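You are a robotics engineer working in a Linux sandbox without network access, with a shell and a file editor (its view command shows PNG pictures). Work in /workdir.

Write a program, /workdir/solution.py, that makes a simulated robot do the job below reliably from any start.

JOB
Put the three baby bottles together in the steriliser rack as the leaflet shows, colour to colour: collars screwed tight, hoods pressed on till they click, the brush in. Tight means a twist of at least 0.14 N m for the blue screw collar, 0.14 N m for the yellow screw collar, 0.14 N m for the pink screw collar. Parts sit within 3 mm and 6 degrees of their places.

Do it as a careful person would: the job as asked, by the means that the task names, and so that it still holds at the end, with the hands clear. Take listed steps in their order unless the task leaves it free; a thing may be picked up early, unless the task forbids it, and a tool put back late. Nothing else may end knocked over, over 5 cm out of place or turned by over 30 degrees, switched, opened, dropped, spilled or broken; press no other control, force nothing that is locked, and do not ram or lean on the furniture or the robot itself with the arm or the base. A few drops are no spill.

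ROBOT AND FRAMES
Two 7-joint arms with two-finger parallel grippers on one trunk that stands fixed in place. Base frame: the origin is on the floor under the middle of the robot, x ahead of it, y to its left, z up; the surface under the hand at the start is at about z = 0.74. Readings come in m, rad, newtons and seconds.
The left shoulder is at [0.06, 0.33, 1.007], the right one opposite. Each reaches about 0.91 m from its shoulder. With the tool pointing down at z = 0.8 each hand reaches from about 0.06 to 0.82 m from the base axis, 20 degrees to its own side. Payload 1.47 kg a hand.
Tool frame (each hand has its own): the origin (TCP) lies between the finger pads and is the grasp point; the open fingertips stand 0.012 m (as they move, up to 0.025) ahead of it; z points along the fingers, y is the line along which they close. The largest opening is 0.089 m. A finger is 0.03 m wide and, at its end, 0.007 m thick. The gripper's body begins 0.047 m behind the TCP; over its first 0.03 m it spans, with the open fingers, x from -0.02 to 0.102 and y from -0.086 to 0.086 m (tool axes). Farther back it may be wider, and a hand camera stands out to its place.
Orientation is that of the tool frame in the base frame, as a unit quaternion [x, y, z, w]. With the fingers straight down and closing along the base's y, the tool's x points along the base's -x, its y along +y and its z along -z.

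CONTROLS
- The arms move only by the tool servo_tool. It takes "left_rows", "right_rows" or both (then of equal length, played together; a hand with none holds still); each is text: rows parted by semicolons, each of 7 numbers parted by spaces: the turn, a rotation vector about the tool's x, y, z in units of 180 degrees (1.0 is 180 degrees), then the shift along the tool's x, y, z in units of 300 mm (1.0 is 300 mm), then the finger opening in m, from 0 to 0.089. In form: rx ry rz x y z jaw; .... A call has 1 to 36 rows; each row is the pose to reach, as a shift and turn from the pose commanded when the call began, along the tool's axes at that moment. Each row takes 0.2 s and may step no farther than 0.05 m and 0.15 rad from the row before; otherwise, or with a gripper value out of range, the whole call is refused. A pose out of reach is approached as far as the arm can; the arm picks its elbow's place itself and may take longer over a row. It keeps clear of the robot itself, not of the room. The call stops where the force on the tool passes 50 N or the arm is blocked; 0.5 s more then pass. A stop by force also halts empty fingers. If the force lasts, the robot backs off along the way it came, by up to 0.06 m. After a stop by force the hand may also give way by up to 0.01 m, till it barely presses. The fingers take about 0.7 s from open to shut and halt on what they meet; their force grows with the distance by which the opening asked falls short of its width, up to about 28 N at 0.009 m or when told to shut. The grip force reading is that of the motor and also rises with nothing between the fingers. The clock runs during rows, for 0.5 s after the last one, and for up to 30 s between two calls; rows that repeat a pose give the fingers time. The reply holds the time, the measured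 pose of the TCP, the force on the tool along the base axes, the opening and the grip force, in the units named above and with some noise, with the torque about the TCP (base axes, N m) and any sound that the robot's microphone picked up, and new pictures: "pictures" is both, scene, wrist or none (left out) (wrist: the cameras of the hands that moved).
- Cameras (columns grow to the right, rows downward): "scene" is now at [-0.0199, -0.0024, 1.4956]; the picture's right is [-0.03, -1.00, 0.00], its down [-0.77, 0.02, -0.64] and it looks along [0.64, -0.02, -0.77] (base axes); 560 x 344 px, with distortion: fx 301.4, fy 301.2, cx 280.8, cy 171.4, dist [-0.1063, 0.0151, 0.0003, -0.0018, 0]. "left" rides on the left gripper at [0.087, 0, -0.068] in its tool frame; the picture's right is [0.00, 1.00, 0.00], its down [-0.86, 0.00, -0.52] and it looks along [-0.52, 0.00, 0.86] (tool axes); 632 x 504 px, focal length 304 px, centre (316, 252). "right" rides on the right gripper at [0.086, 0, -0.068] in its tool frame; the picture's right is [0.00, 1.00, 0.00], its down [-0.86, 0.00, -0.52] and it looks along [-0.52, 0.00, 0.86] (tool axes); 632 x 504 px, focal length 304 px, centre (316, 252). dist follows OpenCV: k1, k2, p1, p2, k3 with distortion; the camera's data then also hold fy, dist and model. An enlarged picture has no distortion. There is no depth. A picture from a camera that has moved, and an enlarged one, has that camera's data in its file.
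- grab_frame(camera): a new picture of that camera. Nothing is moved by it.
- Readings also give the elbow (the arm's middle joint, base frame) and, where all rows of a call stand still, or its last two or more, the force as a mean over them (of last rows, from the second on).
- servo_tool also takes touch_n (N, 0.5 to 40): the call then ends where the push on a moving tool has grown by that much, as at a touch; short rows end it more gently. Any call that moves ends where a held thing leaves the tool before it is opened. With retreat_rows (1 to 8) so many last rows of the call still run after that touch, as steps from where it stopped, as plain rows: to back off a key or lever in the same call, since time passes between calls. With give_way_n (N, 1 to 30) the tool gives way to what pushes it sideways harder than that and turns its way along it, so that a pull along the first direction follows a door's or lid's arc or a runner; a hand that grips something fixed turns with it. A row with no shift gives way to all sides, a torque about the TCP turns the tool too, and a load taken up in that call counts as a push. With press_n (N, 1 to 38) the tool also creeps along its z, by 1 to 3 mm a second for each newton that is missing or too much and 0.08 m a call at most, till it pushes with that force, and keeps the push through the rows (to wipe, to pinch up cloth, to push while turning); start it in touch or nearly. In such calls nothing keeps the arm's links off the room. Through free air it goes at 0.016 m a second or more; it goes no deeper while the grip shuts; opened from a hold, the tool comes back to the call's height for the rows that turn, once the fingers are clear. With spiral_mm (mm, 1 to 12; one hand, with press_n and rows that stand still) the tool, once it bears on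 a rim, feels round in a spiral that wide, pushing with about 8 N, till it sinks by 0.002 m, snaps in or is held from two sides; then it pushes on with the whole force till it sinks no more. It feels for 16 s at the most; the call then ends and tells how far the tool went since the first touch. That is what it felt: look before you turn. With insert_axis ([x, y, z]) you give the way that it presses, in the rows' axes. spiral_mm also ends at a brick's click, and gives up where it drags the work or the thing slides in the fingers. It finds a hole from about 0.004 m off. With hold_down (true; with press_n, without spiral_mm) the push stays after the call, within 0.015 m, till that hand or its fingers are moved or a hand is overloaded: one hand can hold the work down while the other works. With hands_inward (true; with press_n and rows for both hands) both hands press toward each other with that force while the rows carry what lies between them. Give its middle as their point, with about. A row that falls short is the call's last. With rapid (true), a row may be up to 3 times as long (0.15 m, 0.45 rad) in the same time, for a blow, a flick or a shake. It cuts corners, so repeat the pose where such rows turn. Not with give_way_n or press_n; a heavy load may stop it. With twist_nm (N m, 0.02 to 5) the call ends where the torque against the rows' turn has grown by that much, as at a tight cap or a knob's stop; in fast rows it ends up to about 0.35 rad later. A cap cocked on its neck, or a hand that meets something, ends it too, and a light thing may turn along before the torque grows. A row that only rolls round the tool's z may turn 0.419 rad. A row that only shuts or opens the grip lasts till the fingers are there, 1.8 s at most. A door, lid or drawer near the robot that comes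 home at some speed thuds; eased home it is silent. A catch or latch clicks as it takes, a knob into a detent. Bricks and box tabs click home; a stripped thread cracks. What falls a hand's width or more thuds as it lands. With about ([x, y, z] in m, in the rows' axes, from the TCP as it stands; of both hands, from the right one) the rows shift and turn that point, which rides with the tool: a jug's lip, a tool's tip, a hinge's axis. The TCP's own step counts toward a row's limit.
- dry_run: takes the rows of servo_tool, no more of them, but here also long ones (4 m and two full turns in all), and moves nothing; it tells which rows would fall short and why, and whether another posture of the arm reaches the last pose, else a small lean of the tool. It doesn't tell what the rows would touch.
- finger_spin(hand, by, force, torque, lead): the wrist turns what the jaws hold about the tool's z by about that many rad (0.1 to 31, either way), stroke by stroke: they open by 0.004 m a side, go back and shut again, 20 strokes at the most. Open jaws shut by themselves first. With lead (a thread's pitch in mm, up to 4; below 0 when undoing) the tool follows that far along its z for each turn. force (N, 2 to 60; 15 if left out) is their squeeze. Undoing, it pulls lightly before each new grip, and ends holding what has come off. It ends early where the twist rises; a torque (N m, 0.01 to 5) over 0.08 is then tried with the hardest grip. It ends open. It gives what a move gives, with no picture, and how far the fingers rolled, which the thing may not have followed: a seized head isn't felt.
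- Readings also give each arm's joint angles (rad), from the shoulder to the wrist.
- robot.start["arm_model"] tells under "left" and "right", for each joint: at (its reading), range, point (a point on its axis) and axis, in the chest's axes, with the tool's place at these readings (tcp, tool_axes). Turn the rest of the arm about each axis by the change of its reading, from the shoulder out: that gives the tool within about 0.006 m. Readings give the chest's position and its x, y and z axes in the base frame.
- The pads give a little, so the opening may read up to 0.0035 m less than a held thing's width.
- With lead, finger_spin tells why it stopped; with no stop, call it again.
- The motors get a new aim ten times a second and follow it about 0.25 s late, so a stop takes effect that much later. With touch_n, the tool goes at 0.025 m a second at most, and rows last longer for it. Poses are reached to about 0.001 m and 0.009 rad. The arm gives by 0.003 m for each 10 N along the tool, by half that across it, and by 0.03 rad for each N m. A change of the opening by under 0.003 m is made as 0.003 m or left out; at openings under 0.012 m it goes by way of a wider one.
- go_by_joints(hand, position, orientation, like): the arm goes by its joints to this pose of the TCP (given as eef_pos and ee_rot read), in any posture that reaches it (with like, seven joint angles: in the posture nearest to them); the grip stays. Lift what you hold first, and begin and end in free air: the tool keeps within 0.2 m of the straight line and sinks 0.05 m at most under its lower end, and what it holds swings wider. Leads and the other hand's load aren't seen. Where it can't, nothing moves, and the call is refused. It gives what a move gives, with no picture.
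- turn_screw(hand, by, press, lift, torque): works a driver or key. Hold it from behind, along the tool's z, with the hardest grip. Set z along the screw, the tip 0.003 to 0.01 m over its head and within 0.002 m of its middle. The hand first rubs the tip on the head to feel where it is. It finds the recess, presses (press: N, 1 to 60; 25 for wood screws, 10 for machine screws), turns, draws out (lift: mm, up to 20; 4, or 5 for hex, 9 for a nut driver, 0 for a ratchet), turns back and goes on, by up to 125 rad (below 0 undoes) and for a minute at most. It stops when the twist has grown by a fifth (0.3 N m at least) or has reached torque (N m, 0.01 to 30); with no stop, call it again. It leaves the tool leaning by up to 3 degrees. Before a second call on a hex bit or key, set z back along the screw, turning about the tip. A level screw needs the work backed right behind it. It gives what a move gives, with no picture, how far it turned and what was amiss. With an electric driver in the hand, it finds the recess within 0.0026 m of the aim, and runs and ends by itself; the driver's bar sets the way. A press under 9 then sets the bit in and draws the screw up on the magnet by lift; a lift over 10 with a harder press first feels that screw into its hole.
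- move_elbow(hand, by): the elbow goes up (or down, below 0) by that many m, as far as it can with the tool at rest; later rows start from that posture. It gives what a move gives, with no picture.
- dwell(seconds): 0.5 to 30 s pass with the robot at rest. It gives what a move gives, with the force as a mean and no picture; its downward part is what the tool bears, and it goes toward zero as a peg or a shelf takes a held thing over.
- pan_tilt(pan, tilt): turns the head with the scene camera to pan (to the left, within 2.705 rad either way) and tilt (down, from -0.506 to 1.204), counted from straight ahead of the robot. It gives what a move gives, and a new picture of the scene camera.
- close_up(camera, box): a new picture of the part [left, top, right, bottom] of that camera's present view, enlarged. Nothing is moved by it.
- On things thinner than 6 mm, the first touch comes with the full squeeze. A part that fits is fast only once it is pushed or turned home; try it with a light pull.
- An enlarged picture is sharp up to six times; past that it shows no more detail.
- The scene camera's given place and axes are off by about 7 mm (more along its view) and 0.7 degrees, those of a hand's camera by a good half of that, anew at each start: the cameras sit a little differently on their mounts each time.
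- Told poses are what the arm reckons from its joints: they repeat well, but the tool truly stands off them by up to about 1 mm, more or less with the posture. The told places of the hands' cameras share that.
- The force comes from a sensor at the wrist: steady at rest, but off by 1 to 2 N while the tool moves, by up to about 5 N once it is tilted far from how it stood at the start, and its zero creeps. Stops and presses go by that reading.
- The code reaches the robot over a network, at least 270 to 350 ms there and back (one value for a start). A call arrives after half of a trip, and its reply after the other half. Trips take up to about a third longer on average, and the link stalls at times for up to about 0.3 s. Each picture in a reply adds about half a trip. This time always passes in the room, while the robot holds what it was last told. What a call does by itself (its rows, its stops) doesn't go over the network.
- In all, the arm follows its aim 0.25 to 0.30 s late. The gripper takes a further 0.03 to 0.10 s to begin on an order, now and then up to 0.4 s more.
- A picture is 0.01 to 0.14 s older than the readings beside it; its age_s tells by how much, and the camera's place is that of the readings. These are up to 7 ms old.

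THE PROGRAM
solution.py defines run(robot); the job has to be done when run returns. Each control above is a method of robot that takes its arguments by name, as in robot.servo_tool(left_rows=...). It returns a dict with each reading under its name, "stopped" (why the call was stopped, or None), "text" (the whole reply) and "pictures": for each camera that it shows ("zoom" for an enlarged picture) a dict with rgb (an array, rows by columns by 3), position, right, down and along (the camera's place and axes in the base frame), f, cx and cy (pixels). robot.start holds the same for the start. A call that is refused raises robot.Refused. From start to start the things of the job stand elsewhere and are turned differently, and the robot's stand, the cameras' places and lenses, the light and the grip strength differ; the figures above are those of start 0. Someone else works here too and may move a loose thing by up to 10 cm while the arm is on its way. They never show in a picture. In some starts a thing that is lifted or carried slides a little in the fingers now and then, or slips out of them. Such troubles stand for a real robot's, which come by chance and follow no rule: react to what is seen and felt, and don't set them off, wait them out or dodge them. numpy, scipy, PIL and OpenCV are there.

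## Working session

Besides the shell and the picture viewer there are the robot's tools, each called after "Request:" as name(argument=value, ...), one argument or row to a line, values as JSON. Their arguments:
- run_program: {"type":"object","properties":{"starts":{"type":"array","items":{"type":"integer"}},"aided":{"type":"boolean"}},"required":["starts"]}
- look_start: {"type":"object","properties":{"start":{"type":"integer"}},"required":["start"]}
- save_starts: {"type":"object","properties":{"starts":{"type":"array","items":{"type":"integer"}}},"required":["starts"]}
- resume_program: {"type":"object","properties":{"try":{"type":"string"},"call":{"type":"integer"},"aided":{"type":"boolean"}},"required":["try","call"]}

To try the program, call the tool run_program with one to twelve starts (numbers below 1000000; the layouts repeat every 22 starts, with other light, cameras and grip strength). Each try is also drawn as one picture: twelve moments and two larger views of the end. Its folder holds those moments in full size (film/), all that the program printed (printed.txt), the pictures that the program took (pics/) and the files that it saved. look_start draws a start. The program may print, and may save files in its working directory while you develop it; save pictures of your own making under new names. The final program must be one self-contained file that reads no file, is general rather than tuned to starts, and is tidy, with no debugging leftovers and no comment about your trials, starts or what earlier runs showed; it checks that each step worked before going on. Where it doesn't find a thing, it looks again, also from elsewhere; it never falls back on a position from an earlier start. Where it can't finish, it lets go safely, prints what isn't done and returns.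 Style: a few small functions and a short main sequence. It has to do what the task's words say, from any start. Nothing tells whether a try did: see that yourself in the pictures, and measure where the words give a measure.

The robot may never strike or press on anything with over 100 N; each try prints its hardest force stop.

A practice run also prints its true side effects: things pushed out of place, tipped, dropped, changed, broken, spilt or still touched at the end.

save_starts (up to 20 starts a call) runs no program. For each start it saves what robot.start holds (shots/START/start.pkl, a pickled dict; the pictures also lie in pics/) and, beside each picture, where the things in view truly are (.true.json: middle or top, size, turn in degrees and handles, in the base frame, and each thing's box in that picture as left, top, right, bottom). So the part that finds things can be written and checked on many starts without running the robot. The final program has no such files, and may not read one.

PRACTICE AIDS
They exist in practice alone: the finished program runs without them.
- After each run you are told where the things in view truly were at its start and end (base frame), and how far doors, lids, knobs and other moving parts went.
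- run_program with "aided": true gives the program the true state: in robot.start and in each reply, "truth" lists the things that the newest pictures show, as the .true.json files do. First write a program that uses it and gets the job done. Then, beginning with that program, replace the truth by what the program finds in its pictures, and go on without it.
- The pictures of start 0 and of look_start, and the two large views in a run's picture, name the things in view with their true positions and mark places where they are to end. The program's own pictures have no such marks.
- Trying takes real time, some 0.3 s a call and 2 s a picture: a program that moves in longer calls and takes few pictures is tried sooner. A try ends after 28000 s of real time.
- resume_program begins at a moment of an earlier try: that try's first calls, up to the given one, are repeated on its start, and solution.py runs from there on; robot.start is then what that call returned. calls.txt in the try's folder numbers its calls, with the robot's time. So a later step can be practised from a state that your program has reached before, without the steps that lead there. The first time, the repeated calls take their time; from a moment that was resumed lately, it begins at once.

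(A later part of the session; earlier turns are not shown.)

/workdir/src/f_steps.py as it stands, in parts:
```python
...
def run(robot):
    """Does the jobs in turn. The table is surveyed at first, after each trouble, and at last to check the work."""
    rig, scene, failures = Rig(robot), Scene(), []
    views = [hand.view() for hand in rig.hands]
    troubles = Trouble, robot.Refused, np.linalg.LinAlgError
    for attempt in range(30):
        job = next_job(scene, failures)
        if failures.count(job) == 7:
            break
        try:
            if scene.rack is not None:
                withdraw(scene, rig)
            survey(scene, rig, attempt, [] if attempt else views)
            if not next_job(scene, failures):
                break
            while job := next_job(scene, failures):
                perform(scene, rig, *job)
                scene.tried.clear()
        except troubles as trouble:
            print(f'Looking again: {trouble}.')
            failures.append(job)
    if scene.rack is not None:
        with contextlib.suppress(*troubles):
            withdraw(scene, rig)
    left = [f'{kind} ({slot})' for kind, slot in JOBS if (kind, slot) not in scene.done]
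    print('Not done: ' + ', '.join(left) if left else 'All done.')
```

```bash
cd /workdir; cat src/a_base.py
```

```text
"""Puts three baby bottles together in the steriliser rack, in the order of the leaflet.

The hand cameras find every part by fitting its outline. Each part is taken with a grasp that clears its
neighbours and lets it be set down upright, is measured again in the fingers, and is twisted gently into place.
Lengths are in metres and angles in radians unless noted; a pose is a 4 x 4 matrix in the base frame.
"""
import contextlib
import copy
import itertools
from collections import namedtuple

import cv2
import numpy as np
from scipy.optimize import least_squares
from scipy.spatial import KDTree
from scipy.spatial.transform import Rotation

# ---------------------------------------------------------------- geometry

X, Y, UP = np.eye(3)
inv, norm = np.linalg.inv, np.linalg.norm


def frame(R=np.eye(3), p=(0, 0, 0)):
    T = np.eye(4)
    T[:3, :3], T[:3, 3] = R, p
    return T


def turn(rotvec):
    return Rotation.from_rotvec(rotvec).as_matrix()


def rotvec(T):
    return Rotation.from_matrix(T[..., :3, :3]).as_rotvec()


def carry(T, points):
    return np.asarray(points) @ T[:3, :3].T + T[:3, 3]


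def moved(T, shift):
    return frame(T[:3, :3], T[:3, 3] + shift)


def spun(T, angle):
    """The pose turned about its own z."""
    return T @ frame(turn(UP * angle))


def stance(p, tilt=0., heading=0.):
    """A pose at p whose z leans from the vertical by tilt, toward heading."""
    return frame(turn(UP * heading) @ turn(Y * tilt), p)


def pointing(p, yaw=0., pitch=0.):
    """A tool pose at p that points down with the camera ahead, pitched forward and then yawed by so many degrees."""
    return stance(p, np.radians(-pitch), np.radians(yaw)) @ frame(np.diag([1, -1, -1]))


def backed(T, distance):
    return moved(T, -T[:3, 2] * distance)


def lean(T):
    return np.arccos(np.clip(T[..., 2, 2], -1, 1))


def balls(points, radius):
    return np.c_[points, np.full(len(points), radius)]


def corners(boxes):
    return np.array([corner for box in boxes for corner in itertools.product(*box.T)])


def wireframe(boxes, step=.006):
    """Points along the edges of boxes, each given as its low and its high corner."""
    lines = [np.linspace(a, b, int(norm(b - a) / step) + 2)
             for box in boxes for a, b in itertools.combinations(corners([box]), 2) if (a != b).sum() == 1]
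    return np.vstack(lines)


# ---------------------------------------------------------------- the things

class Shape:
    """A solid of revolution about z, from its outline as (height, radius) in mm.

    A third entry marks the stretch that starts there as clear or white, and so not to be seen by its colour.
    A translucent solid has tints: the places in the outline from which on its colour is deeper while it is upright.
    """

    def __init__(self, *outline, tints=()):
        self.layers = [self] + [Shape((outline[i][0], 0), *outline[i:]) for i in tints]
        profile, looks = [], []
        for a, b in zip(outline, outline[1:]):
            n = int(np.hypot(b[0] - a[0], b[1] - a[1]) / 7) + 1
            profile += list(np.linspace(a[:2], b[:2], n, endpoint=False))
            looks += [(a[2:] == (), a[2:] == ('white',))] * n
        profile = np.array(profile + [outline[-1][:2]]) / 1000
        angles = np.arange(40) * np.pi / 20
        self.coloured, self.white = np.transpose(looks)
        self.height, self.radius = profile.max(0)
        self.mesh = self.revolve(profile, angles)
        self.faces = self.revolve((profile[1:] + profile[:-1]) / 2, angles + np.pi / 40)
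        self.normals = self.revolve(np.diff(profile, axis=0)[:, ::-1] * [-1, 1], angles + np.pi / 40)
        self.points = self.mesh[np.argmax(profile[:, 0] > 0) - 1:, ::2].reshape(-1, 3)  # a foot may be a mere rim
        self.prisms = np.array([[[*[-max(r, s)] * 4, low], [*[max(r, s)] * 4, high]]
                                for (low, r), (high, s) in zip(profile, profile[1:]) if high > low])

    @staticmethod
    def revolve(profile, angles):
        z, r = profile[:, :1], profile[:, 1:]
        return np.stack([r * np.cos(angles), r * np.sin(angles), z + 0 * angles], -1)


SHAPES = {
    'brush': Shape((0, 0), (0, 14), (16, 14), (25, 8, 'white'), (76, 8, 'white'), (76, 11, 'white'),
                   (112, 11, 'white'), (112, 0)),
    'bottle': Shape((0, 0, 'clear'), (0, 26, 'clear'), (5, 27.6), (30.7, 27.6, 'clear'), (66.7, 27.6),
                    (86.2, 27.6, 'clear'), (96, 20, 'clear'), (112, 20, 'clear'), (112, 17)),
    'vent': Shape((0, 0), (0, 2.5), (3, 4), (46, 4), (55, 17), (58.5, 17), (58.5, 20.3), (62.3, 20.3), (62.3, 8.8),
                  (73.5, 8.8), (75, 7.3), (75, 0)),
    'teat': Shape((0, 0), (0, 19), (1.5, 20), (4, 19), (4, 14.8), (14.4, 14.8), (19.4, 14.2), (24.9, 10.7), (29.5, 5.7),
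                  (39.5, 5.7), (42, 3), (42, 0)),
    'collar': Shape((0, 21.6), (0, 26.3), (22, 26.7), (23, 25.7), (23, 21.5), (29, 21.5), (29, 16.3), (21, 16.3),
                    (21, 21.6), (0, 21.6)),
    'hood': Shape((0, 0), (0, 24.7), (25, 25.1), (39.7, 18.4), (43, 9), (43, 0), tints=(2, 3)),
    'ring': Shape((0, 28.3), (0, 32), (28, 32), (28, 28.3), (0, 28.3)),
    'socket': Shape((0, 18), (18, 18), (18, 15)),
    'peg': Shape((0, 9), (45, 9), (45, 0)),
}
SHAPES['ring'].prisms[:, 1, -1] += .01  # a seated bottle's lower band looks like its ring, so it counts as hidden
# The ways each kind comes to rest: its tilt in degrees, and where its colour shows most (off the axis, height).
RESTS = {'brush': [(0, 0, .01), (88, 0, .01)],
         'bottle': [(0, .012, .018), (180, .012, .076), (90, 0, .025), (90, 0, .045), (90, 0, .07)],
         'vent': [(0, 0, .058), (74, 0, .055), (140, 0, .058)],
         'teat': [(0, 0, .013), (25, 0, .013), (111, 0, .013)],
         'collar': [(0, 0, .014), (180, 0, .014), (25, 0, .014), (90, 0, .014), (155, 0, .014)],
         'hood': [(0, 0, .019), (180, 0, .019), (25, 0, .019), (90, 0, .019), (117, 0, .019)]}
# Lowest and highest hue in degrees, and least saturation.
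HUES = {'pink': (-38, 2, .25), 'orange': (25, 39.5, .36), 'yellow': (39.5, 60, .38), 'green': (115, 168, .1),
        'teal': (166, 194, .27), 'blue': (198, 230, .32)}
TABLE, BOARD_TOP, RACK_TOP = .74, .752, .76
BOARD, PLATE = np.array([.16, .4]), np.array([.0625, .135])  # half sizes
PEGS, WALL = [[-.105, y, 0] for y in (.201, .273, .345)], .6  # from the board's middle
SOCKET = np.array([.06, -.0475, 0])  # from the rack's middle ring, like the slots
SLOTS = {'pink': -.095, 'yellow': 0., 'blue': .095}
PLACES = [*SLOTS, 'socket']
OWN_COLOURS = {'brush': 'teal', 'vent': 'teal', 'teat': 'orange'}
# The leaflet's steps, and the height of each part's foot over the rack's plate once a step is done.
STEPS = ['bottle', 'vent', 'teat', 'collar', 'screwing', 'hood', 'pressing']
JOBS = [('brush', 'socket'), *itertools.product(STEPS, ['yellow', 'pink', 'blue'])]
SEATS = {'brush': 0, 'bottle': 0, 'vent': .0535, 'teat': .116, 'collar': .1055, 'hood': .1235}
SOFT, LONG = ('teat', 'hood'), ('brush', 'bottle', 'vent')
FASTENINGS = {'collar': 'screwing', 'hood': 'pressing'}
THREAD, PITCH = .006, .003


class Part(namedtuple('Part', 'kind colour pose')):
    """A thing with the pose of its foot."""

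    @property
    def shape(self):
        return SHAPES[self.kind]

    @property
    def middle(self):
        return carry(self.pose, UP * self.shape.height / 2)

    @property
    def points(self):
        return carry(self.pose, self.shape.points)

    @property
    def top(self):
        return self.points[:, 2].max()

    @property
    def name(self):
        return self.kind if self.kind in OWN_COLOURS else f'{self.colour} {self.kind}'

    @property
    def flat(self):
        return np.sin(lean(self.pose)) < .01

    def at(self, pose):
        return self._replace(pose=pose)

    def end_on(self, eye, cone=.34):
        """Whether the part is one whose colours do not show from the eye, because that lies near its axis."""
        x, y, z = carry(inv(self.pose), eye)
        return not self.shape.coloured.all() and np.hypot(x, y) < cone * (z - self.shape.height / 2)


# ---------------------------------------------------------------- the gripper

CAMERA = frame(np.array([[0, 1, 0], [-.8555, 0, -.5178], [-.5178, 0, .8555]]).T, [.0865, 0, -.068])
LENS = frame(turn([-.0025, -.0008, .0012]), [.00012, .00005, -.00085])
FINGER_EDGES = np.array([[10, 0, 10.53, -10, 0, 10.53], [-14.22, -.12, 5, -14.22, -.12, -18],
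                         [16, 6.72, 7, 16, 6.72, 0], [9, 12.89, -3, 9, 12.89, -18],
                         [14, 6, 11.41, 14, 2.5, 11.41]]) / 1000
WIDE, PADS = .089, UP * .01  # the largest opening, and the point about which a carried part may swing


def fingertip(width):
    """How far the fingertips stand ahead of the TCP at this opening."""
    return np.sqrt(.055 ** 2 - (width / 2 - .009) ** 2) - .03


def gripper_boxes(width, slack=0., inset=.008):
    """The gripper as boxes in the tool frame, the camera last.

    slack adds what the fingers sweep as they close, and inset is the room left for the links that lean inward.
    """
    tip, inner, outer = fingertip(width), width / 2, width / 2 + slack
    knuckle = .049 + .037 * (2 * outer / WIDE) ** .8
    finger = np.array([[-.016, inner, tip - .042, .016, outer + .007, tip],
                       [-.009, inner, tip - .042, .009, outer + .013, tip - .008],
                       [-.017, max(0, inner - inset), -.05, .017, outer + .019, tip - .038],
                       [-.009, inner, -.085, .009, knuckle, tip - .05]])
    body = [[-.024, -.052, -.08, .024, .052, -.047], [-.037, -.052, -.19, .037, .052, -.08],
            [-.056, -.018, -.12, 0, .018, -.08], [.03, -.008, -.125, .075, .008, -.088],
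            [.069, -.015, -.103, .109, .015, -.061]]
    return np.vstack([finger, finger[:, [0, 4, 2, 3, 1, 5]] * [1, -1, 1, 1, -1, 1], body]).reshape(-1, 2, 3)
```

```bash
cd /workdir; cat src/c_find.py
```

```text
# ---------------------------------------------------------------- finding

def rings(rack):
    return [Part('ring', colour, rack @ frame(p=Y * offset)) for colour, offset in SLOTS.items()]


def kinds_of(colour):
    return [kind for kind in RESTS if OWN_COLOURS.get(kind, colour if colour in SLOTS else None) == colour]


def best(pairs, count=None):
    return sorted(pairs, key=lambda pair: -pair[0])[:count]


def same(a, b):
    return a.kind == b.kind and norm(a.middle - b.middle) < .012


def sits(part, seat):
    """Whether the part is in its seat, as nearly as a picture tells."""
    x, y, z = part.middle - seat.middle
    return np.hypot(x, y) < .0045 and z < .009 and lean(part.pose) < .14


def overlap(a, b):
    """Whether two guesses explain the same patch of colour."""
    a, b = (carry(part.pose, part.shape.faces[part.shape.coloured, ::4].reshape(-1, 3)) for part in (a, b))
    return (norm(a[:, None] - b, axis=2).min(1) < .008).mean() > .2


def nearest(views, point, count=4):
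    """The views that see the point from closest by."""
    return sorted((v for v in views if v.shows(point[None])[0]), key=lambda v: norm(v.eye - point))[:count]


def find_board(views):
    """The pose of the green board's top, its y along the long side, or None."""
    grid = level_grid(BOARD_TOP)
    green = cv2.morphologyEx((votes(views, 'green', grid) > .5).astype(np.uint8), cv2.MORPH_OPEN, np.ones((3, 3)))
    if green.sum() < 5000:
        return None
    patch = max(cv2.findContours(green, cv2.RETR_EXTERNAL, cv2.CHAIN_APPROX_NONE)[0], key=cv2.contourArea)[:, 0]
    middle, size, angle = cv2.minAreaRect(grid[patch[:, 1], patch[:, 0], :2] * 1000)
    if np.abs(np.sort(size) / 1000 - BOARD * 2).max() < .03:
        return stance([*np.divide(middle, 1000), BOARD_TOP], 0, np.radians((angle + 45) % 90 - 45))


def find_leaflet(views, board):
    """Points on the leaflet, which leans behind the board; the three bottles drawn on it mark its middle."""
    slope = board @ stance([.176, 0, TABLE - BOARD_TOP], np.radians(30))
    y, z = np.meshgrid(np.arange(-.15, .2, .002), np.arange(.025, .11, .002))
    drawn = np.prod([votes(views, colour, carry(slope, np.stack([0 * y, y + offset / 3, z], -1))).mean(0) + .02
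                     for colour, offset in SLOTS.items()], 0)
    middle = y[0, drawn >= drawn.max() * .9]
    y, z = np.meshgrid(np.arange(middle.min() - .215, middle.max() + .225, .012), np.arange(0, .32, .012))
    return carry(slope, np.stack([0 * y, y, z], -1)).reshape(-1, 3)


def find_rack(views, found, last):
    """The pose of the foot of the rack's middle ring, its y toward the blue one, or None."""
    poses = [stance((a + b) / 2 + UP * RACK_TOP, 0, np.arctan2(*(b - a)[1::-1]) - np.pi / 2)
             for a, b in itertools.product(found['pink'], found['blue']) if abs(norm(b - a) - 2 * SLOTS['blue']) < .04]
    poses = [fit(rings(pose), views, STANDING, COARSE + FINE) @ pose for pose in poses + [last] if pose is not None]
    for score, pose in best([(agreement(rings(pose), views), pose) for pose in poses], 1):
        if score > .25:
            return stance([*pose[:2, 3], RACK_TOP], 0, rotvec(pose)[2])


class Scene:
    """What is known of the table: the fixed things, the rack, the jobs done and the loose parts.

    tried holds the tool poses that were used since a job last went well.
    """

    def __init__(self):
        self.board = self.rack = self.leaflet = None
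        self.done, self.loose, self.tried = set(), [], []

    def without(self, parts):
        scene = copy.copy(self)
        scene.loose = [other for other in self.loose if not any(other is part for part in parts)]
        return scene

    def seat(self, kind, slot):
        """The part in its place in the rack."""
        place = [0, SLOTS[slot], SEATS[kind]] if slot in SLOTS else SOCKET
        sunk = THREAD if kind == 'collar' and ('screwing', slot) in self.done else 0
        return Part(kind, OWN_COLOURS.get(kind, slot), self.rack @ frame(p=place - UP * sunk))

    def stack(self, slot):
        """The ring or the socket, and the parts in it from the bottom up."""
        socket = Part('socket', None, self.rack @ frame(p=SOCKET))
        base = next((ring for ring in rings(self.rack) if ring.colour == slot), socket)
        return [base] + [self.seat(kind, slot) for kind in SEATS if (kind, slot) in self.done]

    def landmarks(self):
        """The rings, the bottles in them and the topmost parts on those."""
        return [part for stack in map(self.stack, SLOTS) for part in stack[:2] + stack[2:][-1:]]

    def move_rack(self, motion):
        pose = motion @ self.rack
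        self.rack = stance([*pose[:2, 3], RACK_TOP], 0, rotvec(pose)[2])

    def things(self, part=None):
        """Everything that stands on the table, apart from the part: what it is stacked with, and the rest."""
        pegs = [Part('peg', None, self.board @ frame(p=place)) for place in PEGS]
        own, rest = [thing for slot in PLACES for thing in self.stack(slot)], self.loose + pegs
        if part is None:
            return [], own + rest
        near = [norm((thing.middle - part.middle)[:2]) < .02 for thing in own]
        rest += [thing for thing, is_near in zip(own, near) if not is_near]
        own = [thing for thing, is_near in zip(own, near) if is_near]
        return [[thing for thing in group if not same(thing, part)] for group in (own, rest)]

    def canopy(self):
        """The height of the tallest loose part."""
        return max([RACK_TOP] + [part.top for part in self.loose])

    def ground(self, points, margin=0.):
        """The height of the table, the board or the rack's plate under each point."""
        on_board = (np.abs(carry(inv(self.board), points)[..., :2]) < BOARD + margin).all(-1)
        on_rack = (np.abs(carry(inv(self.rack), points)[..., :2] - [.022, 0]) < PLATE + margin).all(-1)
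        return np.where(on_rack, RACK_TOP, np.where(on_board, BOARD_TOP, TABLE))

    def gap(self, part, margin=0.):
        points = part.points
        return (points[:, 2] - self.ground(points, margin)).min()

    def settled(self, part, eye):
        """The part slid along the line of sight till it rests on the ground, if it nearly does."""
        gap, ray = self.gap(part), part.middle - eye
        return part.at(moved(part.pose, -ray * gap / ray[2])) if abs(gap) < .005 else part

    def slot_under(self, point):
        """The ring or the socket over which the point lies, or None."""
        return next((slot for slot in PLACES if norm((self.stack(slot)[0].middle - point)[:2]) < .025), None)

    def score(self, part, views):
        """How well the part agrees with the views, and with resting on the ground unless it lies on a stack."""
        astray = 0 if self.slot_under(part.middle) else max(self.gap(part, .004), -self.gap(part, -.004)) - .002
        shown = np.mean([agreement([part], views, tints=tints) for tints in (True, False)])
        return shown - np.clip(30 * astray, 0, .2) + .12 * part.flat

    def explain(self, kind, colour, spot, views, flat):
        """The score and the pose of the best guess at a part over the spot: one that stands flat, or one that lies."""
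        tried = []
        for tilt, aside, height in (rest for rest in RESTS[kind] if flat == (rest[0] % 180 == 0)):
            for heading in np.arange(0, 360, 30 if not flat else 60 if aside else 360):
                part = Part(kind, colour, stance(spot, *np.radians([tilt, heading])) @ frame(p=[aside, 0, -height]))
                part = part.at(moved(part.pose, -UP * self.gap(part, -.004)))
                part = fitted(part, views[:3], STANDING if flat else RESTING, COARSE)
                tried.append((self.score(part, views), part))
        tried = [fitted(part, views, STANDING if flat else FREE, COARSE[-1:] + FINE) for _, part in best(tried, 3)]
        return best([(self.score(part, views), part) for part in tried], 1)

    def candidates(self, colour, spot, views):
        views, found = nearest(views, spot + UP * (BOARD_TOP + .02)), []
        for flat in (True, False):
            if not any(score > CERTAIN for score, _ in found):
                found += [pair for kind in kinds_of(colour) for pair in self.explain(kind, colour, spot, views, flat)]
        return found

    def may_hold_part(self, spot):
        """Whether the spot lies on the table, off the leaflet and outside the rack's rings."""
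        return (abs(carry(inv(self.board), spot)[1]) < .585 and norm((self.leaflet - spot)[:, :2], axis=1).min() > .012
                and all(norm((ring.pose[:3, 3] - spot)[:2]) > .03 for ring in rings(self.rack)))

    def wanted(self, part):
        """How many parts like this one have yet to be seated."""
        return sum(job[0] == part.kind and self.seat(*job).colour == part.colour for job in set(JOBS) - self.done)

    def find_parts(self, views, found):
        """Finds the loose parts anew; those that still lie as they did need no search."""
        pairs = []
        for part in self.loose:
            near = nearest(views, part.middle)
            part = fitted(part, near, STANDING if part.flat else FREE)
            pairs.append((self.score(part, near), part))
        kept = [part for score, part in pairs if score > CERTAIN]
        for colour, places in found.items():
            known = [part.points for part in kept if part.colour == colour]
            for spot in filter(self.may_hold_part, places):
                if all(norm((points - spot)[:, :2], axis=1).min() > .015 for points in known):
                    pairs += self.candidates(colour, spot, views)
        self.loose = []
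        for score, part in best(pairs):
            alike = [other for other in self.loose if other.colour == part.colour]
            room = sum(other.kind == part.kind for other in alike) < self.wanted(part)
            if score > SURE and room and not any(overlap(part, other) for other in alike):
                self.loose.append(part)

    def on_stack(self, kind, slot, views):
        """The part as the views show it in or about its seat, and how well they agree."""
        seat = self.seat(kind, slot)
        views = [view.among(self.things()[1], seat.middle) for view in nearest(views, seat.middle)]
        if kind == 'brush':  # the socket hides the knob's outline, but not its colour
            return seat, votes(views, seat.colour, carry(seat.pose, seat.shape.faces[seat.shape.coloured])).max()
        (score, motion), askew = (track([seat], views, doubt) for doubt in (SEATED, FREE))
        if askew[0] > score + (.02 if kind == 'vent' else .15):  # a vent's flat disc looks much the same askew
            score, motion = askew
        part = seat.at(motion @ seat.pose)
        return part, agreement([part], views, 1)

    def check_stack(self, slot, views):
        """Takes back the steps whose parts do not top the stack as they should; one that sits askew is loose again."""
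        for seat in self.stack(slot)[:0:-1]:
            part, score = self.on_stack(seat.kind, slot, views)
            if score > GONE and sits(part, seat):
                break
            if score > GONE and (FASTENINGS.get(seat.kind), slot) in self.done:
                self.done.remove((FASTENINGS[seat.kind], slot))
                break
            self.done -= {job for job in JOBS[JOBS.index((seat.kind, slot)):] if job[1] == slot}
            if score > SURE:
                self.loose.append(part)
                break

    def find_on_stacks(self, views):
        """Looks on the stacks for the parts that are missing from the table."""
        for kind, slot in (job for job in map(self.next_for, PLACES) if job and job[0] in SEATS):
            seat = self.seat(kind, slot)
            if sum(part.name == seat.name for part in self.loose) < self.wanted(seat):
                part, score = self.on_stack(kind, slot, views)
                if score > SURE and sits(part, seat):
                    self.done.add((kind, slot))
                elif score > SURE and not any(same(part, other) for other in self.loose):
                    self.loose.append(part)

    def next_for(self, slot):
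        return next((job for job in JOBS if job[1] == slot and job not in self.done), None)

    def update(self, views):
        """Takes in a survey of the table; tells whether the board and the rack were found."""
        if self.board is None:
            self.board = find_board(views)
        found = {colour: spots(views, colour) for colour in HUES if colour != 'green'}
        rack = find_rack(views, found, self.rack)
        if self.board is None or rack is None:
            return False
        self.rack, self.leaflet = rack, find_leaflet(views, self.board)
        for slot in PLACES:
            if all(self.slot_under(part.middle) != slot for part in self.loose):
                self.check_stack(slot, views)
        self.find_parts(views, found)
        self.find_on_stacks(views)
        return True
```

```bash
cd /workdir; cat src/spy.py; cat sm; cat t3; ls -d runs/*_start{16,38,60,82,104,126,148} 2>/dev/null; grep -l "left the tool\|slipped out" runs/0[456]*/printed.txt | wc -l
```

```text
# ================= development only
import glob, os, pickle, time, traceback
np.set_printoptions(precision=4, suppress=True, linewidth=200)
class Spy:
    def __init__(s, robot):
        s.r, s.n, s.start, s.Refused, s.last, s.truth = robot, 0, robot.start, robot.Refused, robot.start, {}
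        s.log = open('trace.txt', 'w'); s.t0 = time.time()
    def __getattr__(s, name):
        def f(**k):
            try: r = getattr(s.r, name)(**k)
            except s.Refused as e:
                s.log.write(f"    REFUSED {name} { {a: np.round(b, 3).tolist() for a, b in k.items() if a in ('position', 'orientation', 'like')} } {str(e)[:400]}\n"); raise
            s.n += 1; s.last = r
            extra = ' | '.join(l for l in r['text'].split('\n') if 'joints allow' not in l and not l.startswith(('left_', 'right_', 'clock', 'chest', 'head', 'truth')))
            hs = [h for h in ('left', 'right') if h + '_rows' in k or k.get('hand') == h]
            a = {x: (v.count(';') + 1 if x.endswith('rows') else v) for x, v in k.items() if x not in ('position', 'orientation', 'like') and v != 'none'}
            if 'like' in k and np.abs(np.subtract(k['like'], r[k['hand'] + '_joint angles'])).max() > .5: extra += f" OFFPOSTURE like={np.round(k['like'], 2).tolist()}"
            s.log.write(f"#{s.n} t={r['clock']} real={time.time()-s.t0:.0f} {name[:5]} {a} " + ' '.join(f"p={r[h+'_eef_pos']} F={r[h+'_ft_force']} M={r[h+'_moment']} w={r[h+'_grip_width']} g={r[h+'_finger_force']} q={np.round(r[h+'_joint angles'],2).tolist()}" for h in hs) + f" {extra[:260]}\n"); s.log.flush()
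            return r
        return f
SPY = None; RESUME = None; FITS = 0; STOP = globals().get('STOP')
def say(*a):
    SPY.log.write('    ' + ' '.join(map(str, a)) + '\n'); SPY.log.flush()
_View = View.__init__
def _view(self, picture, tcp, width, mount, gains):
    _View(self, picture, tcp, width, mount, gains)
    os.makedirs('v', exist_ok=True); self.file = os.path.abspath(f"v/{SPY.n:04d}_{int(abs(tcp[1])*1e4)}.pkl")
    self.truth = SPY.last.get('truth')
    pickle.dump(({**picture, 'rgb': cv2.imencode('.png', picture['rgb'])[1]}, tcp, width, mount, gains, self.truth), open(self.file, 'wb'))
View.__init__ = _view
KINDS = {'bottle': 'bottle', 'collar': 'collar', 'hood': 'hood', 'tube': 'vent', 'teat': 'teat', 'brush': 'brush'}
def versus(part, truth):
    T = [t for t in truth or [] if KINDS.get(t['name'].split()[-1]) == part.kind]
    if not T: return ''
    t = min(T, key=lambda t: norm(part.middle - t['centre']))
    return f"err={np.round((part.middle - t['centre'])*1000,1)} tilt {np.degrees(lean(part.pose)):.1f}/{t.get('tilt')}"
_track = track
def track(parts, views, doubt, about=None):
    global FITS
    score, motion = _track(parts, views, doubt, about); FITS += 1; p = parts[len(parts) // 2]; q = p.at(motion @ p.pose)
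    pickle.dump(([tuple(x) for x in parts], [(v.file, v.screens, [tuple(t) for t in v.things]) for v in views], doubt, about, motion, score), open(f'v/fit{FITS:03d}.pkl', 'wb'))
    SPY.log.write(f"      fit{FITS} {'held ' if about is not None else ''}{p.name} n={len(views)} was={agreement(parts, views):.2f} score={score:.2f} d={np.round((q.middle-p.middle)*1000,1)} rot={np.degrees(norm(np.cross(p.pose[:3,2],q.pose[:3,2]))):.1f} {versus(q, views[-1].truth) if views else ''}\n")
    return score, motion
_Rig = Rig.__init__
def _rig(self, robot):
    if RESUME is None: return _Rig(self, robot)
    class R: start = RESUME['start']
    _Rig(self, R); self.robot, self.state = robot, robot.start
    for h, d in zip(self.hands, RESUME['hands']): h.__dict__.update(d)
Rig.__init__ = _rig
_survey = survey; _perform = perform; _run = run; _withdraw = withdraw
def survey(scene, rig, attempt, *a):
    global RESUME
    if attempt > globals().get('MOST', 99) and len(scene.done) < len(JOBS): raise SystemExit
    if RESUME is not None and not RESUME.get('used'):
        RESUME['used'] = True; scene.board, scene.rack, scene.leaflet, scene.done, L = RESUME['scene']; scene.loose = [Part(*p) for p in L]
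        for hand in rig.hands: hand.rest[1, 3] = np.clip(scene.board[1, 3] + .41 * hand.side, -.52, .52)
        return
    _survey(scene, rig, attempt, *a)
    say(f'survey #{SPY.n} rack', scene.rack[:3, 3], len(scene.loose), 'loose;', len(scene.done), 'done')
    for p in scene.loose: SPY.log.write(f'      {p.name} {p.middle} tilt {np.degrees(lean(p.pose)):.0f}\n')
def perform(scene, rig, kind, slot):
    pickle.dump(dict(start=RESUME['start'] if RESUME else SPY.start, n=SPY.n, clock=rig.state['clock'], pos=rig.state['left_eef_pos'] + rig.state['right_eef_pos'],
                     scene=(scene.board, scene.rack, scene.leaflet, set(scene.done), [tuple(p) for p in scene.loose]),
                     hands=[dict(aim=h.aim, jaw=h.jaw, span=h.span, engaged=h.engaged) for h in rig.hands]), open(f'ck_{SPY.n:04d}.pkl', 'wb'))
    if STOP and kind == STOP: raise SystemExit
    say(f"== {kind} {slot} #{SPY.n} t={rig.state['clock']} real={time.time()-SPY.t0:.0f}")
    try: _perform(scene, rig, kind, slot)
    except Trouble as t:
        SPY.log.write(f'    TROUBLE {t}\n' + ''.join(traceback.format_tb(t.__traceback__)[-3:])); raise
_feasible = feasible
def feasible(way, part):
    w = _feasible(way, part)
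    SPY.log.write(f'      way {w.hand.name} cost={w.cost:.1f} w={w.grasp.width:.3f} slant={180-np.degrees(lean(w.grasp.pose)):.0f} tilt={180-np.degrees(lean(w.tool)):.0f} p={w.tool[:3,3]} q={np.round(w.joints,2)}\n')
    return w
def run(robot):
    global SPY, RESUME
    SPY = Spy(robot)
    if robot.start['clock'] > 1:
        s = robot.start
        for f in sorted(glob.glob('/workdir/runs/*/ck_*.pkl'), key=os.path.getmtime)[::-1]:
            c = pickle.load(open(f, 'rb'))
            if abs(c['clock'] - s['clock']) < .5 and np.abs(np.subtract(c['pos'], s['left_eef_pos'] + s['right_eef_pos'])).max() < .002: RESUME = c; break
        SPY.n = RESUME['n']; print('resumed', f)
        s['pictures'] = {**RESUME['start']['pictures'], **(s.get('pictures') or {})}
    try: _run(SPY)
    except SystemExit: pass
    print(f'real {time.time()-SPY.t0:.0f} s, sim {SPY.last["clock"]} s')
#!/bin/bash
# sm RUNPREFIX : summary of the tries of a run
for d in runs/$1*; do echo "--- $d refused $(grep -c REFUSED $d/trace.txt) offposture $(grep -c OFFPOSTURE $d/trace.txt) OOR $(grep -c 'out of reach' $d/trace.txt)"; awk '/^#/{n=$1} /TROUBLE/{print n, $0}' $d/trace.txt | tr -s ' '; grep -v "^==\|^survey\|^('" $d/printed.txt | tail -3; done
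#!/bin/bash
# t3 run from to [width]: compact trace with fits (first of each group of held fits), no joints
awk -v a=$2 -v b=$3 '/^#/{n=substr($1,2)+0} n>=a&&n<=b' runs/$1/trace.txt | grep "^#\|fit[0-9]\|way [lr]\|TROUBLE\|==\|survey\|REFUSED" | grep -v "left_rows.*right_rows" | sed -E "s/ M=\[[^]]*\]//g; s/ g=[0-9.]+//g; s/ t=[0-9.]+ real=[0-9]+//; s/ +/ /g; s/, /,/g; s/'//g; s/servo //; s/(l|r)[a-z]*_rows: /\1/; s/pictures: wrist/pic/; s/touch_n: /T/; s/the force on the tool changed.*/TOUCH/; s/ \((left|right) hand\)//; s/ q=\[[^]]*\]//; s/hand: //; s/(REFUSED).*/\1/" | awk '/fit[0-9]+ held/{n++; if(n%4!=1) next} 1' | cut -c1-${4:-140}
runs/046_start38
runs/047_start60
runs/056_start104
runs/060_start126
runs/064_start148
12
```

```bash
cd /workdir; for d in $(grep -l "left the tool\|slipped out" runs/0[3456]*/printed.txt); do d=$(dirname $d); echo "== $d (L$(( ${d##*start} % 22 ))) : $(tail -1 $d/printed.txt | cut -c1-80)"; [ -f $d/trace.txt ] && grep -B12 "left the tool\|slipped out" $d/trace.txt | grep -i "==\|take\|left the tool\|slipped" | cut -c1-200; done 2>&1 | head -150
```

```text
== runs/034_start0 (L0) : real 295 s, sim 299.2 s
#48 t=193.3 real=193 servo {'pictures': 'wrist', 'right_rows': 3, 'touch_n': 6} p=[0.5155, 0.1632, 0.9081] F=[-0.8, -0.2, 0.2] M=[0.05, -0.03, 0.08] w=0.0 g=21.7 q=[1.36, 0.85, -0.37, 1.3, -0.82, 1.22
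    TROUBLE stopped in row 1 (right hand): the held thing left the tool; the commanded pose is now the measured one
== runs/034_start10 (L10) : real 266 s, sim 291.9 s
#36 t=138.1 real=144 servo {'pictures': 'wrist', 'right_rows': 26} p=[0.8378, -0.2312, 0.9675] F=[-0.2, -0.3, 0.3] M=[0.0, 0.02, 0.01] w=0.0 g=22.0 q=[0.33, 0.86, -0.5, 1.07, 0.91, 0.89, -0.3] stopped
    TROUBLE stopped in row 4 (right hand): the held thing left the tool; the commanded pose is now the measured one
== runs/044_start12 (L12) : real 1185 s, sim 1156.7 s
#88 t=286.0 real=296 go_by {'hand': 'left'} p=[0.4954, 0.2764, 0.9571] F=[0.5, -6.5, -2.4] M=[0.63, 0.13, -0.06] w=0.0 g=21.5 q=[-0.05, -0.08, 0.14, 2.16, 0.08, 1.09, -1.85] stopped (left hand): the h
    TROUBLE stopped (left hand): the held thing left the tool; the commanded pose is now the measured one
== runs/046_start34 (L12) : real 1898 s, sim 1320.8 s
    == teat pink #127 t=409.4 real=689
#133 t=425.9 real=708 servo {'pictures': 'wrist', 'left_rows': 4} p=[0.7499, 0.0522, 0.8357] F=[0.4, 0.2, 0.2] M=[-0.03, 0.06, -0.01] w=0.0 g=23.1 q=[0.39, 0.93, 0.0, 1.11, -0.04, 0.84, 0.15] stopped 
    TROUBLE stopped in row 4 (left hand): the held thing left the tool; the commanded pose is now the measured one
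== runs/047_start54 (L10) : real 2104 s, sim 1487.2 s
#15 t=66.2 real=170 servo {'right_rows': 3} p=[0.6774, -0.0798, 1.0025] F=[-0.1, -0.2, -0.6] M=[0.04, -0.02, 0.01] w=0.0 g=22.7 q=[0.39, 0.47, 0.01, 1.39, -0.04, 1.03, 0.15] stopped in row 3 (right ha
    TROUBLE stopped in row 3 (right hand): the held thing left the tool; the commanded pose is now the measured one
== runs/056_start100 (L12) : real 1834 s, sim 1282.3 s
#368 t=1009.4 real=1545 go_by {'hand': 'right'} p=[0.465, -0.445, 0.8814] F=[-0.6, 0.3, -0.2] M=[-0.02, -0.11, -0.03] w=0.0 g=21.9 q=[-0.33, -0.01, -0.06, 2.31, 0.31, 0.91, -0.9] stopped (right hand):
    TROUBLE stopped (right hand): the held thing left the tool; the commanded pose is now the measured one
== runs/056_start107 (L19) : AttributeError: 'NoneType' object has no attribute 'pose'
#176 t=505.7 real=671 servo {'left_rows': 2} p=[0.4794, 0.4703, 0.8803] F=[0.0, 0.8, 0.3] M=[-0.11, -0.01, -0.02] w=0.0 g=22.2 q=[-0.45, 0.08, -0.02, 2.22, 0.43, 0.96, 0.87] stopped in row 2 (left han
    TROUBLE stopped in row 2 (left hand): the held thing left the tool; the commanded pose is now the measured one
#423 t=1208.6 real=1671 servo {'left_rows': 14} p=[0.3807, 0.2936, 0.8747] F=[-0.6, 0.7, -0.2] M=[-0.11, -0.06, -0.03] w=0.0 g=14.0 q=[-0.05, -0.59, 0.08, 2.98, 0.81, 0.49, -0.21] stopped in row 14 (l
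== runs/058_start119 (L9) : real 2515 s, sim 1339.6 s
#120 t=362.2 real=552 go_by {'hand': 'left'} p=[0.6846, 0.4162, 0.8798] F=[-0.1, -0.2, -0.3] M=[-0.09, -0.03, 0.01] w=0.0 g=22.9 q=[-0.1, 0.55, -0.04, 1.57, 0.03, 0.92, 0.25] stopped (left hand): the 
    TROUBLE stopped (left hand): the held thing left the tool; the commanded pose is now the measured one
== runs/060_start129 (L19) : real 2126 s, sim 1636.1 s
    == hood blue #508 t=1426.6 real=1920
#515 t=1455.5 real=1943 servo {'pictures': 'wrist', 'left_rows': 4} p=[0.3788, 0.2966, 0.8255] F=[-0.8, 0.5, 0.0] M=[-0.04, -0.16, 0.03] w=0.0196 g=3.1 q=[0.08, -0.06, 0.02, 2.52, -0.0, 0.94, -0.02] s
    TROUBLE stopped in row 4 (left hand): the held thing left the tool; the commanded pose is now the measured one
== runs/060_start132 (L0) : real 2120 s, sim 1574.3 s
#30 t=111.9 real=218 go_by {'hand': 'left'} p=[0.6535, 0.2467, 0.9811] F=[0.1, 0.0, -0.1] M=[0.0, 0.01, 0.0] w=0.0 g=22.4 q=[0.12, 0.44, 0.02, 1.41, -0.01, 1.29, -0.12] stopped (left hand): the held t
    TROUBLE stopped (left hand): the held thing left the tool; the commanded pose is now the measured one
== runs/061_start123 (L13) : real 300 s, sim 478.1 s
#46 t=161.9 real=18 servo {'right_rows': 3} p=[0.7714, -0.305, 0.953] F=[0.2, -0.3, 0.1] M=[0.03, 0.03, 0.02] w=0.0 g=16.3 q=[0.03, 0.7, 0.01, 1.16, -0.01, 1.04, 0.04] stopped in row 3 (right hand): t
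    == bottle pink #70 t=249.9 real=107
#76 t=271.0 real=123 servo {'pictures': 'wrist', 'right_rows': 4} p=[0.7699, -0.3422, 0.837] F=[0.2, -0.2, 0.4] M=[-0.01, 0.02, 0.0] w=0.024 g=3.1 q=[-0.01, 0.94, -0.06, 1.03, 0.14, 1.09, 2.37] stoppe
    TROUBLE stopped in row 4 (right hand): the held thing left the tool; the commanded pose is now the measured one
== runs/062_start134 (L2) : real 2046 s, sim 1427.0 s
#46 t=159.3 real=283 servo {'right_rows': 3} p=[0.6585, -0.3671, 0.9803] F=[0.2, 0.2, -0.2] M=[-0.03, 0.02, 0.0] w=0.0096 g=3.1 q=[-0.07, 0.44, 0.0, 1.41, -0.0, 1.29, -0.06] heard: thud | stopped in r
    TROUBLE stopped in row 3 (right hand): the held thing left the tool; the commanded pose is now the measured one
#78 t=262.1 real=390 go_by {'hand': 'right'} p=[0.5453, -0.0951, 0.9522] F=[0.4, -0.1, 0.2] M=[0.0, 0.04, -0.01] w=0.0 g=22.2 q=[0.46, 0.24, -0.01, 1.79, -0.0, 1.1, -0.23] stopped (right hand): the he
    TROUBLE stopped (right hand): the held thing left the tool; the commanded pose is now the measured one
== runs/064_start166 (L12) : real 2094 s, sim 1332.4 s
    == hood pink #388 t=1089.7 real=1807
#395 t=1110.0 real=1829 servo {'pictures': 'wrist', 'left_rows': 4} p=[0.7346, 0.1885, 0.8365] F=[0.4, -0.1, 0.2] M=[0.01, 0.07, -0.01] w=0.0023 g=3.1 q=[0.19, 0.71, 0.02, 1.5, 0.01, 0.68, -0.06] stop
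    TROUBLE stopped in row 4 (left hand): the held thing left the tool; the commanded pose is now the measured one
== runs/065_start1006 (L16) : Not done: teat (blue), collar (yellow), collar (pink), collar (blue), screwing (
```

```bash
cd /workdir; for r in 064_start148 060_start126 056_start104; do echo "=== $r"; grep -n "== teat\|TROUBLE\|survey" runs/$r/trace.txt | cut -c1-140; done; grep -n "== teat blue" runs/064_start148/trace.txt
```

```text
=== 064_start148
7:    survey #6 rack [0.5429 0.0529 0.76  ] 16 loose; 0 done
282:    TROUBLE there is no way to handle the vent
328:    survey #116 rack [0.5421 0.0538 0.76  ] 11 loose; 5 done
407:    TROUBLE the part does not sit in its place
427:    survey #147 rack [0.5421 0.054  0.76  ] 11 loose; 5 done
542:    == teat yellow #176 t=570.1 real=916
577:    == teat pink #190 t=609.0 real=978
612:    == teat blue #204 t=646.8 real=1038
619:    TROUBLE the fingers cannot get at the teat
644:    survey #218 rack [0.5427 0.0538 0.76  ] 7 loose; 9 done
652:    == teat blue #218 t=687.4 real=1105
678:    TROUBLE the teat had to be moved first
700:    survey #239 rack [0.5418 0.054  0.76  ] 7 loose; 9 done
708:    == teat blue #239 t=760.9 real=1187
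910:    TROUBLE the yellow hood had to be moved first
931:    survey #332 rack [0.5417 0.0544 0.76  ] 3 loose; 13 done
1251:    survey #549 rack [0.5424 0.0548 0.76  ] 0 loose; 22 done
=== 060_start126
7:    survey #6 rack [0.5426 0.0523 0.76  ] 16 loose; 0 done
313:    == teat yellow #141 t=420.9 real=614
348:    == teat pink #155 t=457.9 real=668
383:    == teat blue #169 t=495.9 real=718
545:    TROUBLE the yellow hood had to be moved first
566:    survey #246 rack [0.5425 0.0518 0.76  ] 3 loose; 13 done
900:    survey #465 rack [0.5433 0.0529 0.76  ] 0 loose; 22 done
=== 056_start104
7:    survey #6 rack [0.5431 0.0532 0.76  ] 16 loose; 0 done
313:    == teat yellow #141 t=427.7 real=592
320:    TROUBLE the teat is not where it was
344:    survey #153 rack [0.5429 0.0528 0.76  ] 9 loose; 7 done
354:    == teat pink #153 t=467.0 real=656
390:    == teat blue #168 t=518.3 real=710
425:    == teat yellow #182 t=555.1 real=757
587:    TROUBLE the yellow hood had to be moved first
608:    survey #259 rack [0.5426 0.0537 0.76  ] 3 loose; 13 done
925:    survey #461 rack [0.5445 0.0531 0.76  ] 0 loose; 22 done
612:    == teat blue #204 t=646.8 real=1038
652:    == teat blue #218 t=687.4 real=1105
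708:    == teat blue #239 t=760.9 real=1187
```

```bash
cd /workdir; for d in runs/06[234]*; do n=$(grep -c "w=0.0[01][0-9]* g=2" $d/trace.txt); grep -q "had to be moved" $d/trace.txt && echo "$d L$(( ${d##*start} % 22 )): $(grep 'TROUBLE.*had to be moved' $d/trace.txt | sed 's/.*TROUBLE the //; s/ had to.*//' | tr '\n' ';')"; done; for d in runs/065*; do echo "$d L$(( ${d##*start} % 22 )): $(cat $d/printed.txt | sed 's/Looking again: //' | tr '\n' ' ' | cut -c1-300)"; done
```

```text
runs/063_start139 L7: pink hood;
runs/063_start142 L10: pink bottle;
runs/063_start145 L13: pink bottle;teat;blue hood;
runs/063_start146 L14: teat;
runs/063_start147 L15: blue hood;
runs/063_start151 L19: blue hood;
runs/064_start148 L16: teat;yellow hood;
runs/064_start152 L20: teat;
runs/064_start164 L10: pink bottle;
runs/064_start167 L13: pink bottle;teat;blue hood;
runs/064_start168 L14: teat;
runs/064_start173 L19: blue hood;
runs/064_start177 L1: teat;
runs/065_start1000 L10: the pink bottle had to be moved first. All done. 
runs/065_start1001 L11: the part does not sit in its place. All done. 
runs/065_start1002 L12: the part does not sit in its place. the teat is not where it was. All done. 
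runs/065_start1003 L13: the pink bottle had to be moved first. the teat had to be moved first. the blue hood had to be moved first. All done. 
runs/065_start1004 L14: the teat had to be moved first. All done. 
runs/065_start1005 L15: the blue hood had to be moved first. All done. 
runs/065_start1006 L16: no brush is to be seen. there is no way to handle the vent. stopped in row 4 (left hand): the held thing left the tool; the commanded pose is now the measured one. no teat is to be seen. no teat is to be seen. no teat is to be seen. there is no way to handle the teat. no teat is to be seen. no teat 
runs/065_start1007 L17: the teat is not where it was. All done. 
runs/065_start1008 L18: the teat is not where it was. All done. 
runs/065_start1009 L19: the teat is not where it was. the blue hood had to be moved first. All done. 
runs/065_start1010 L20: the teat had to be moved first. All done. 
```

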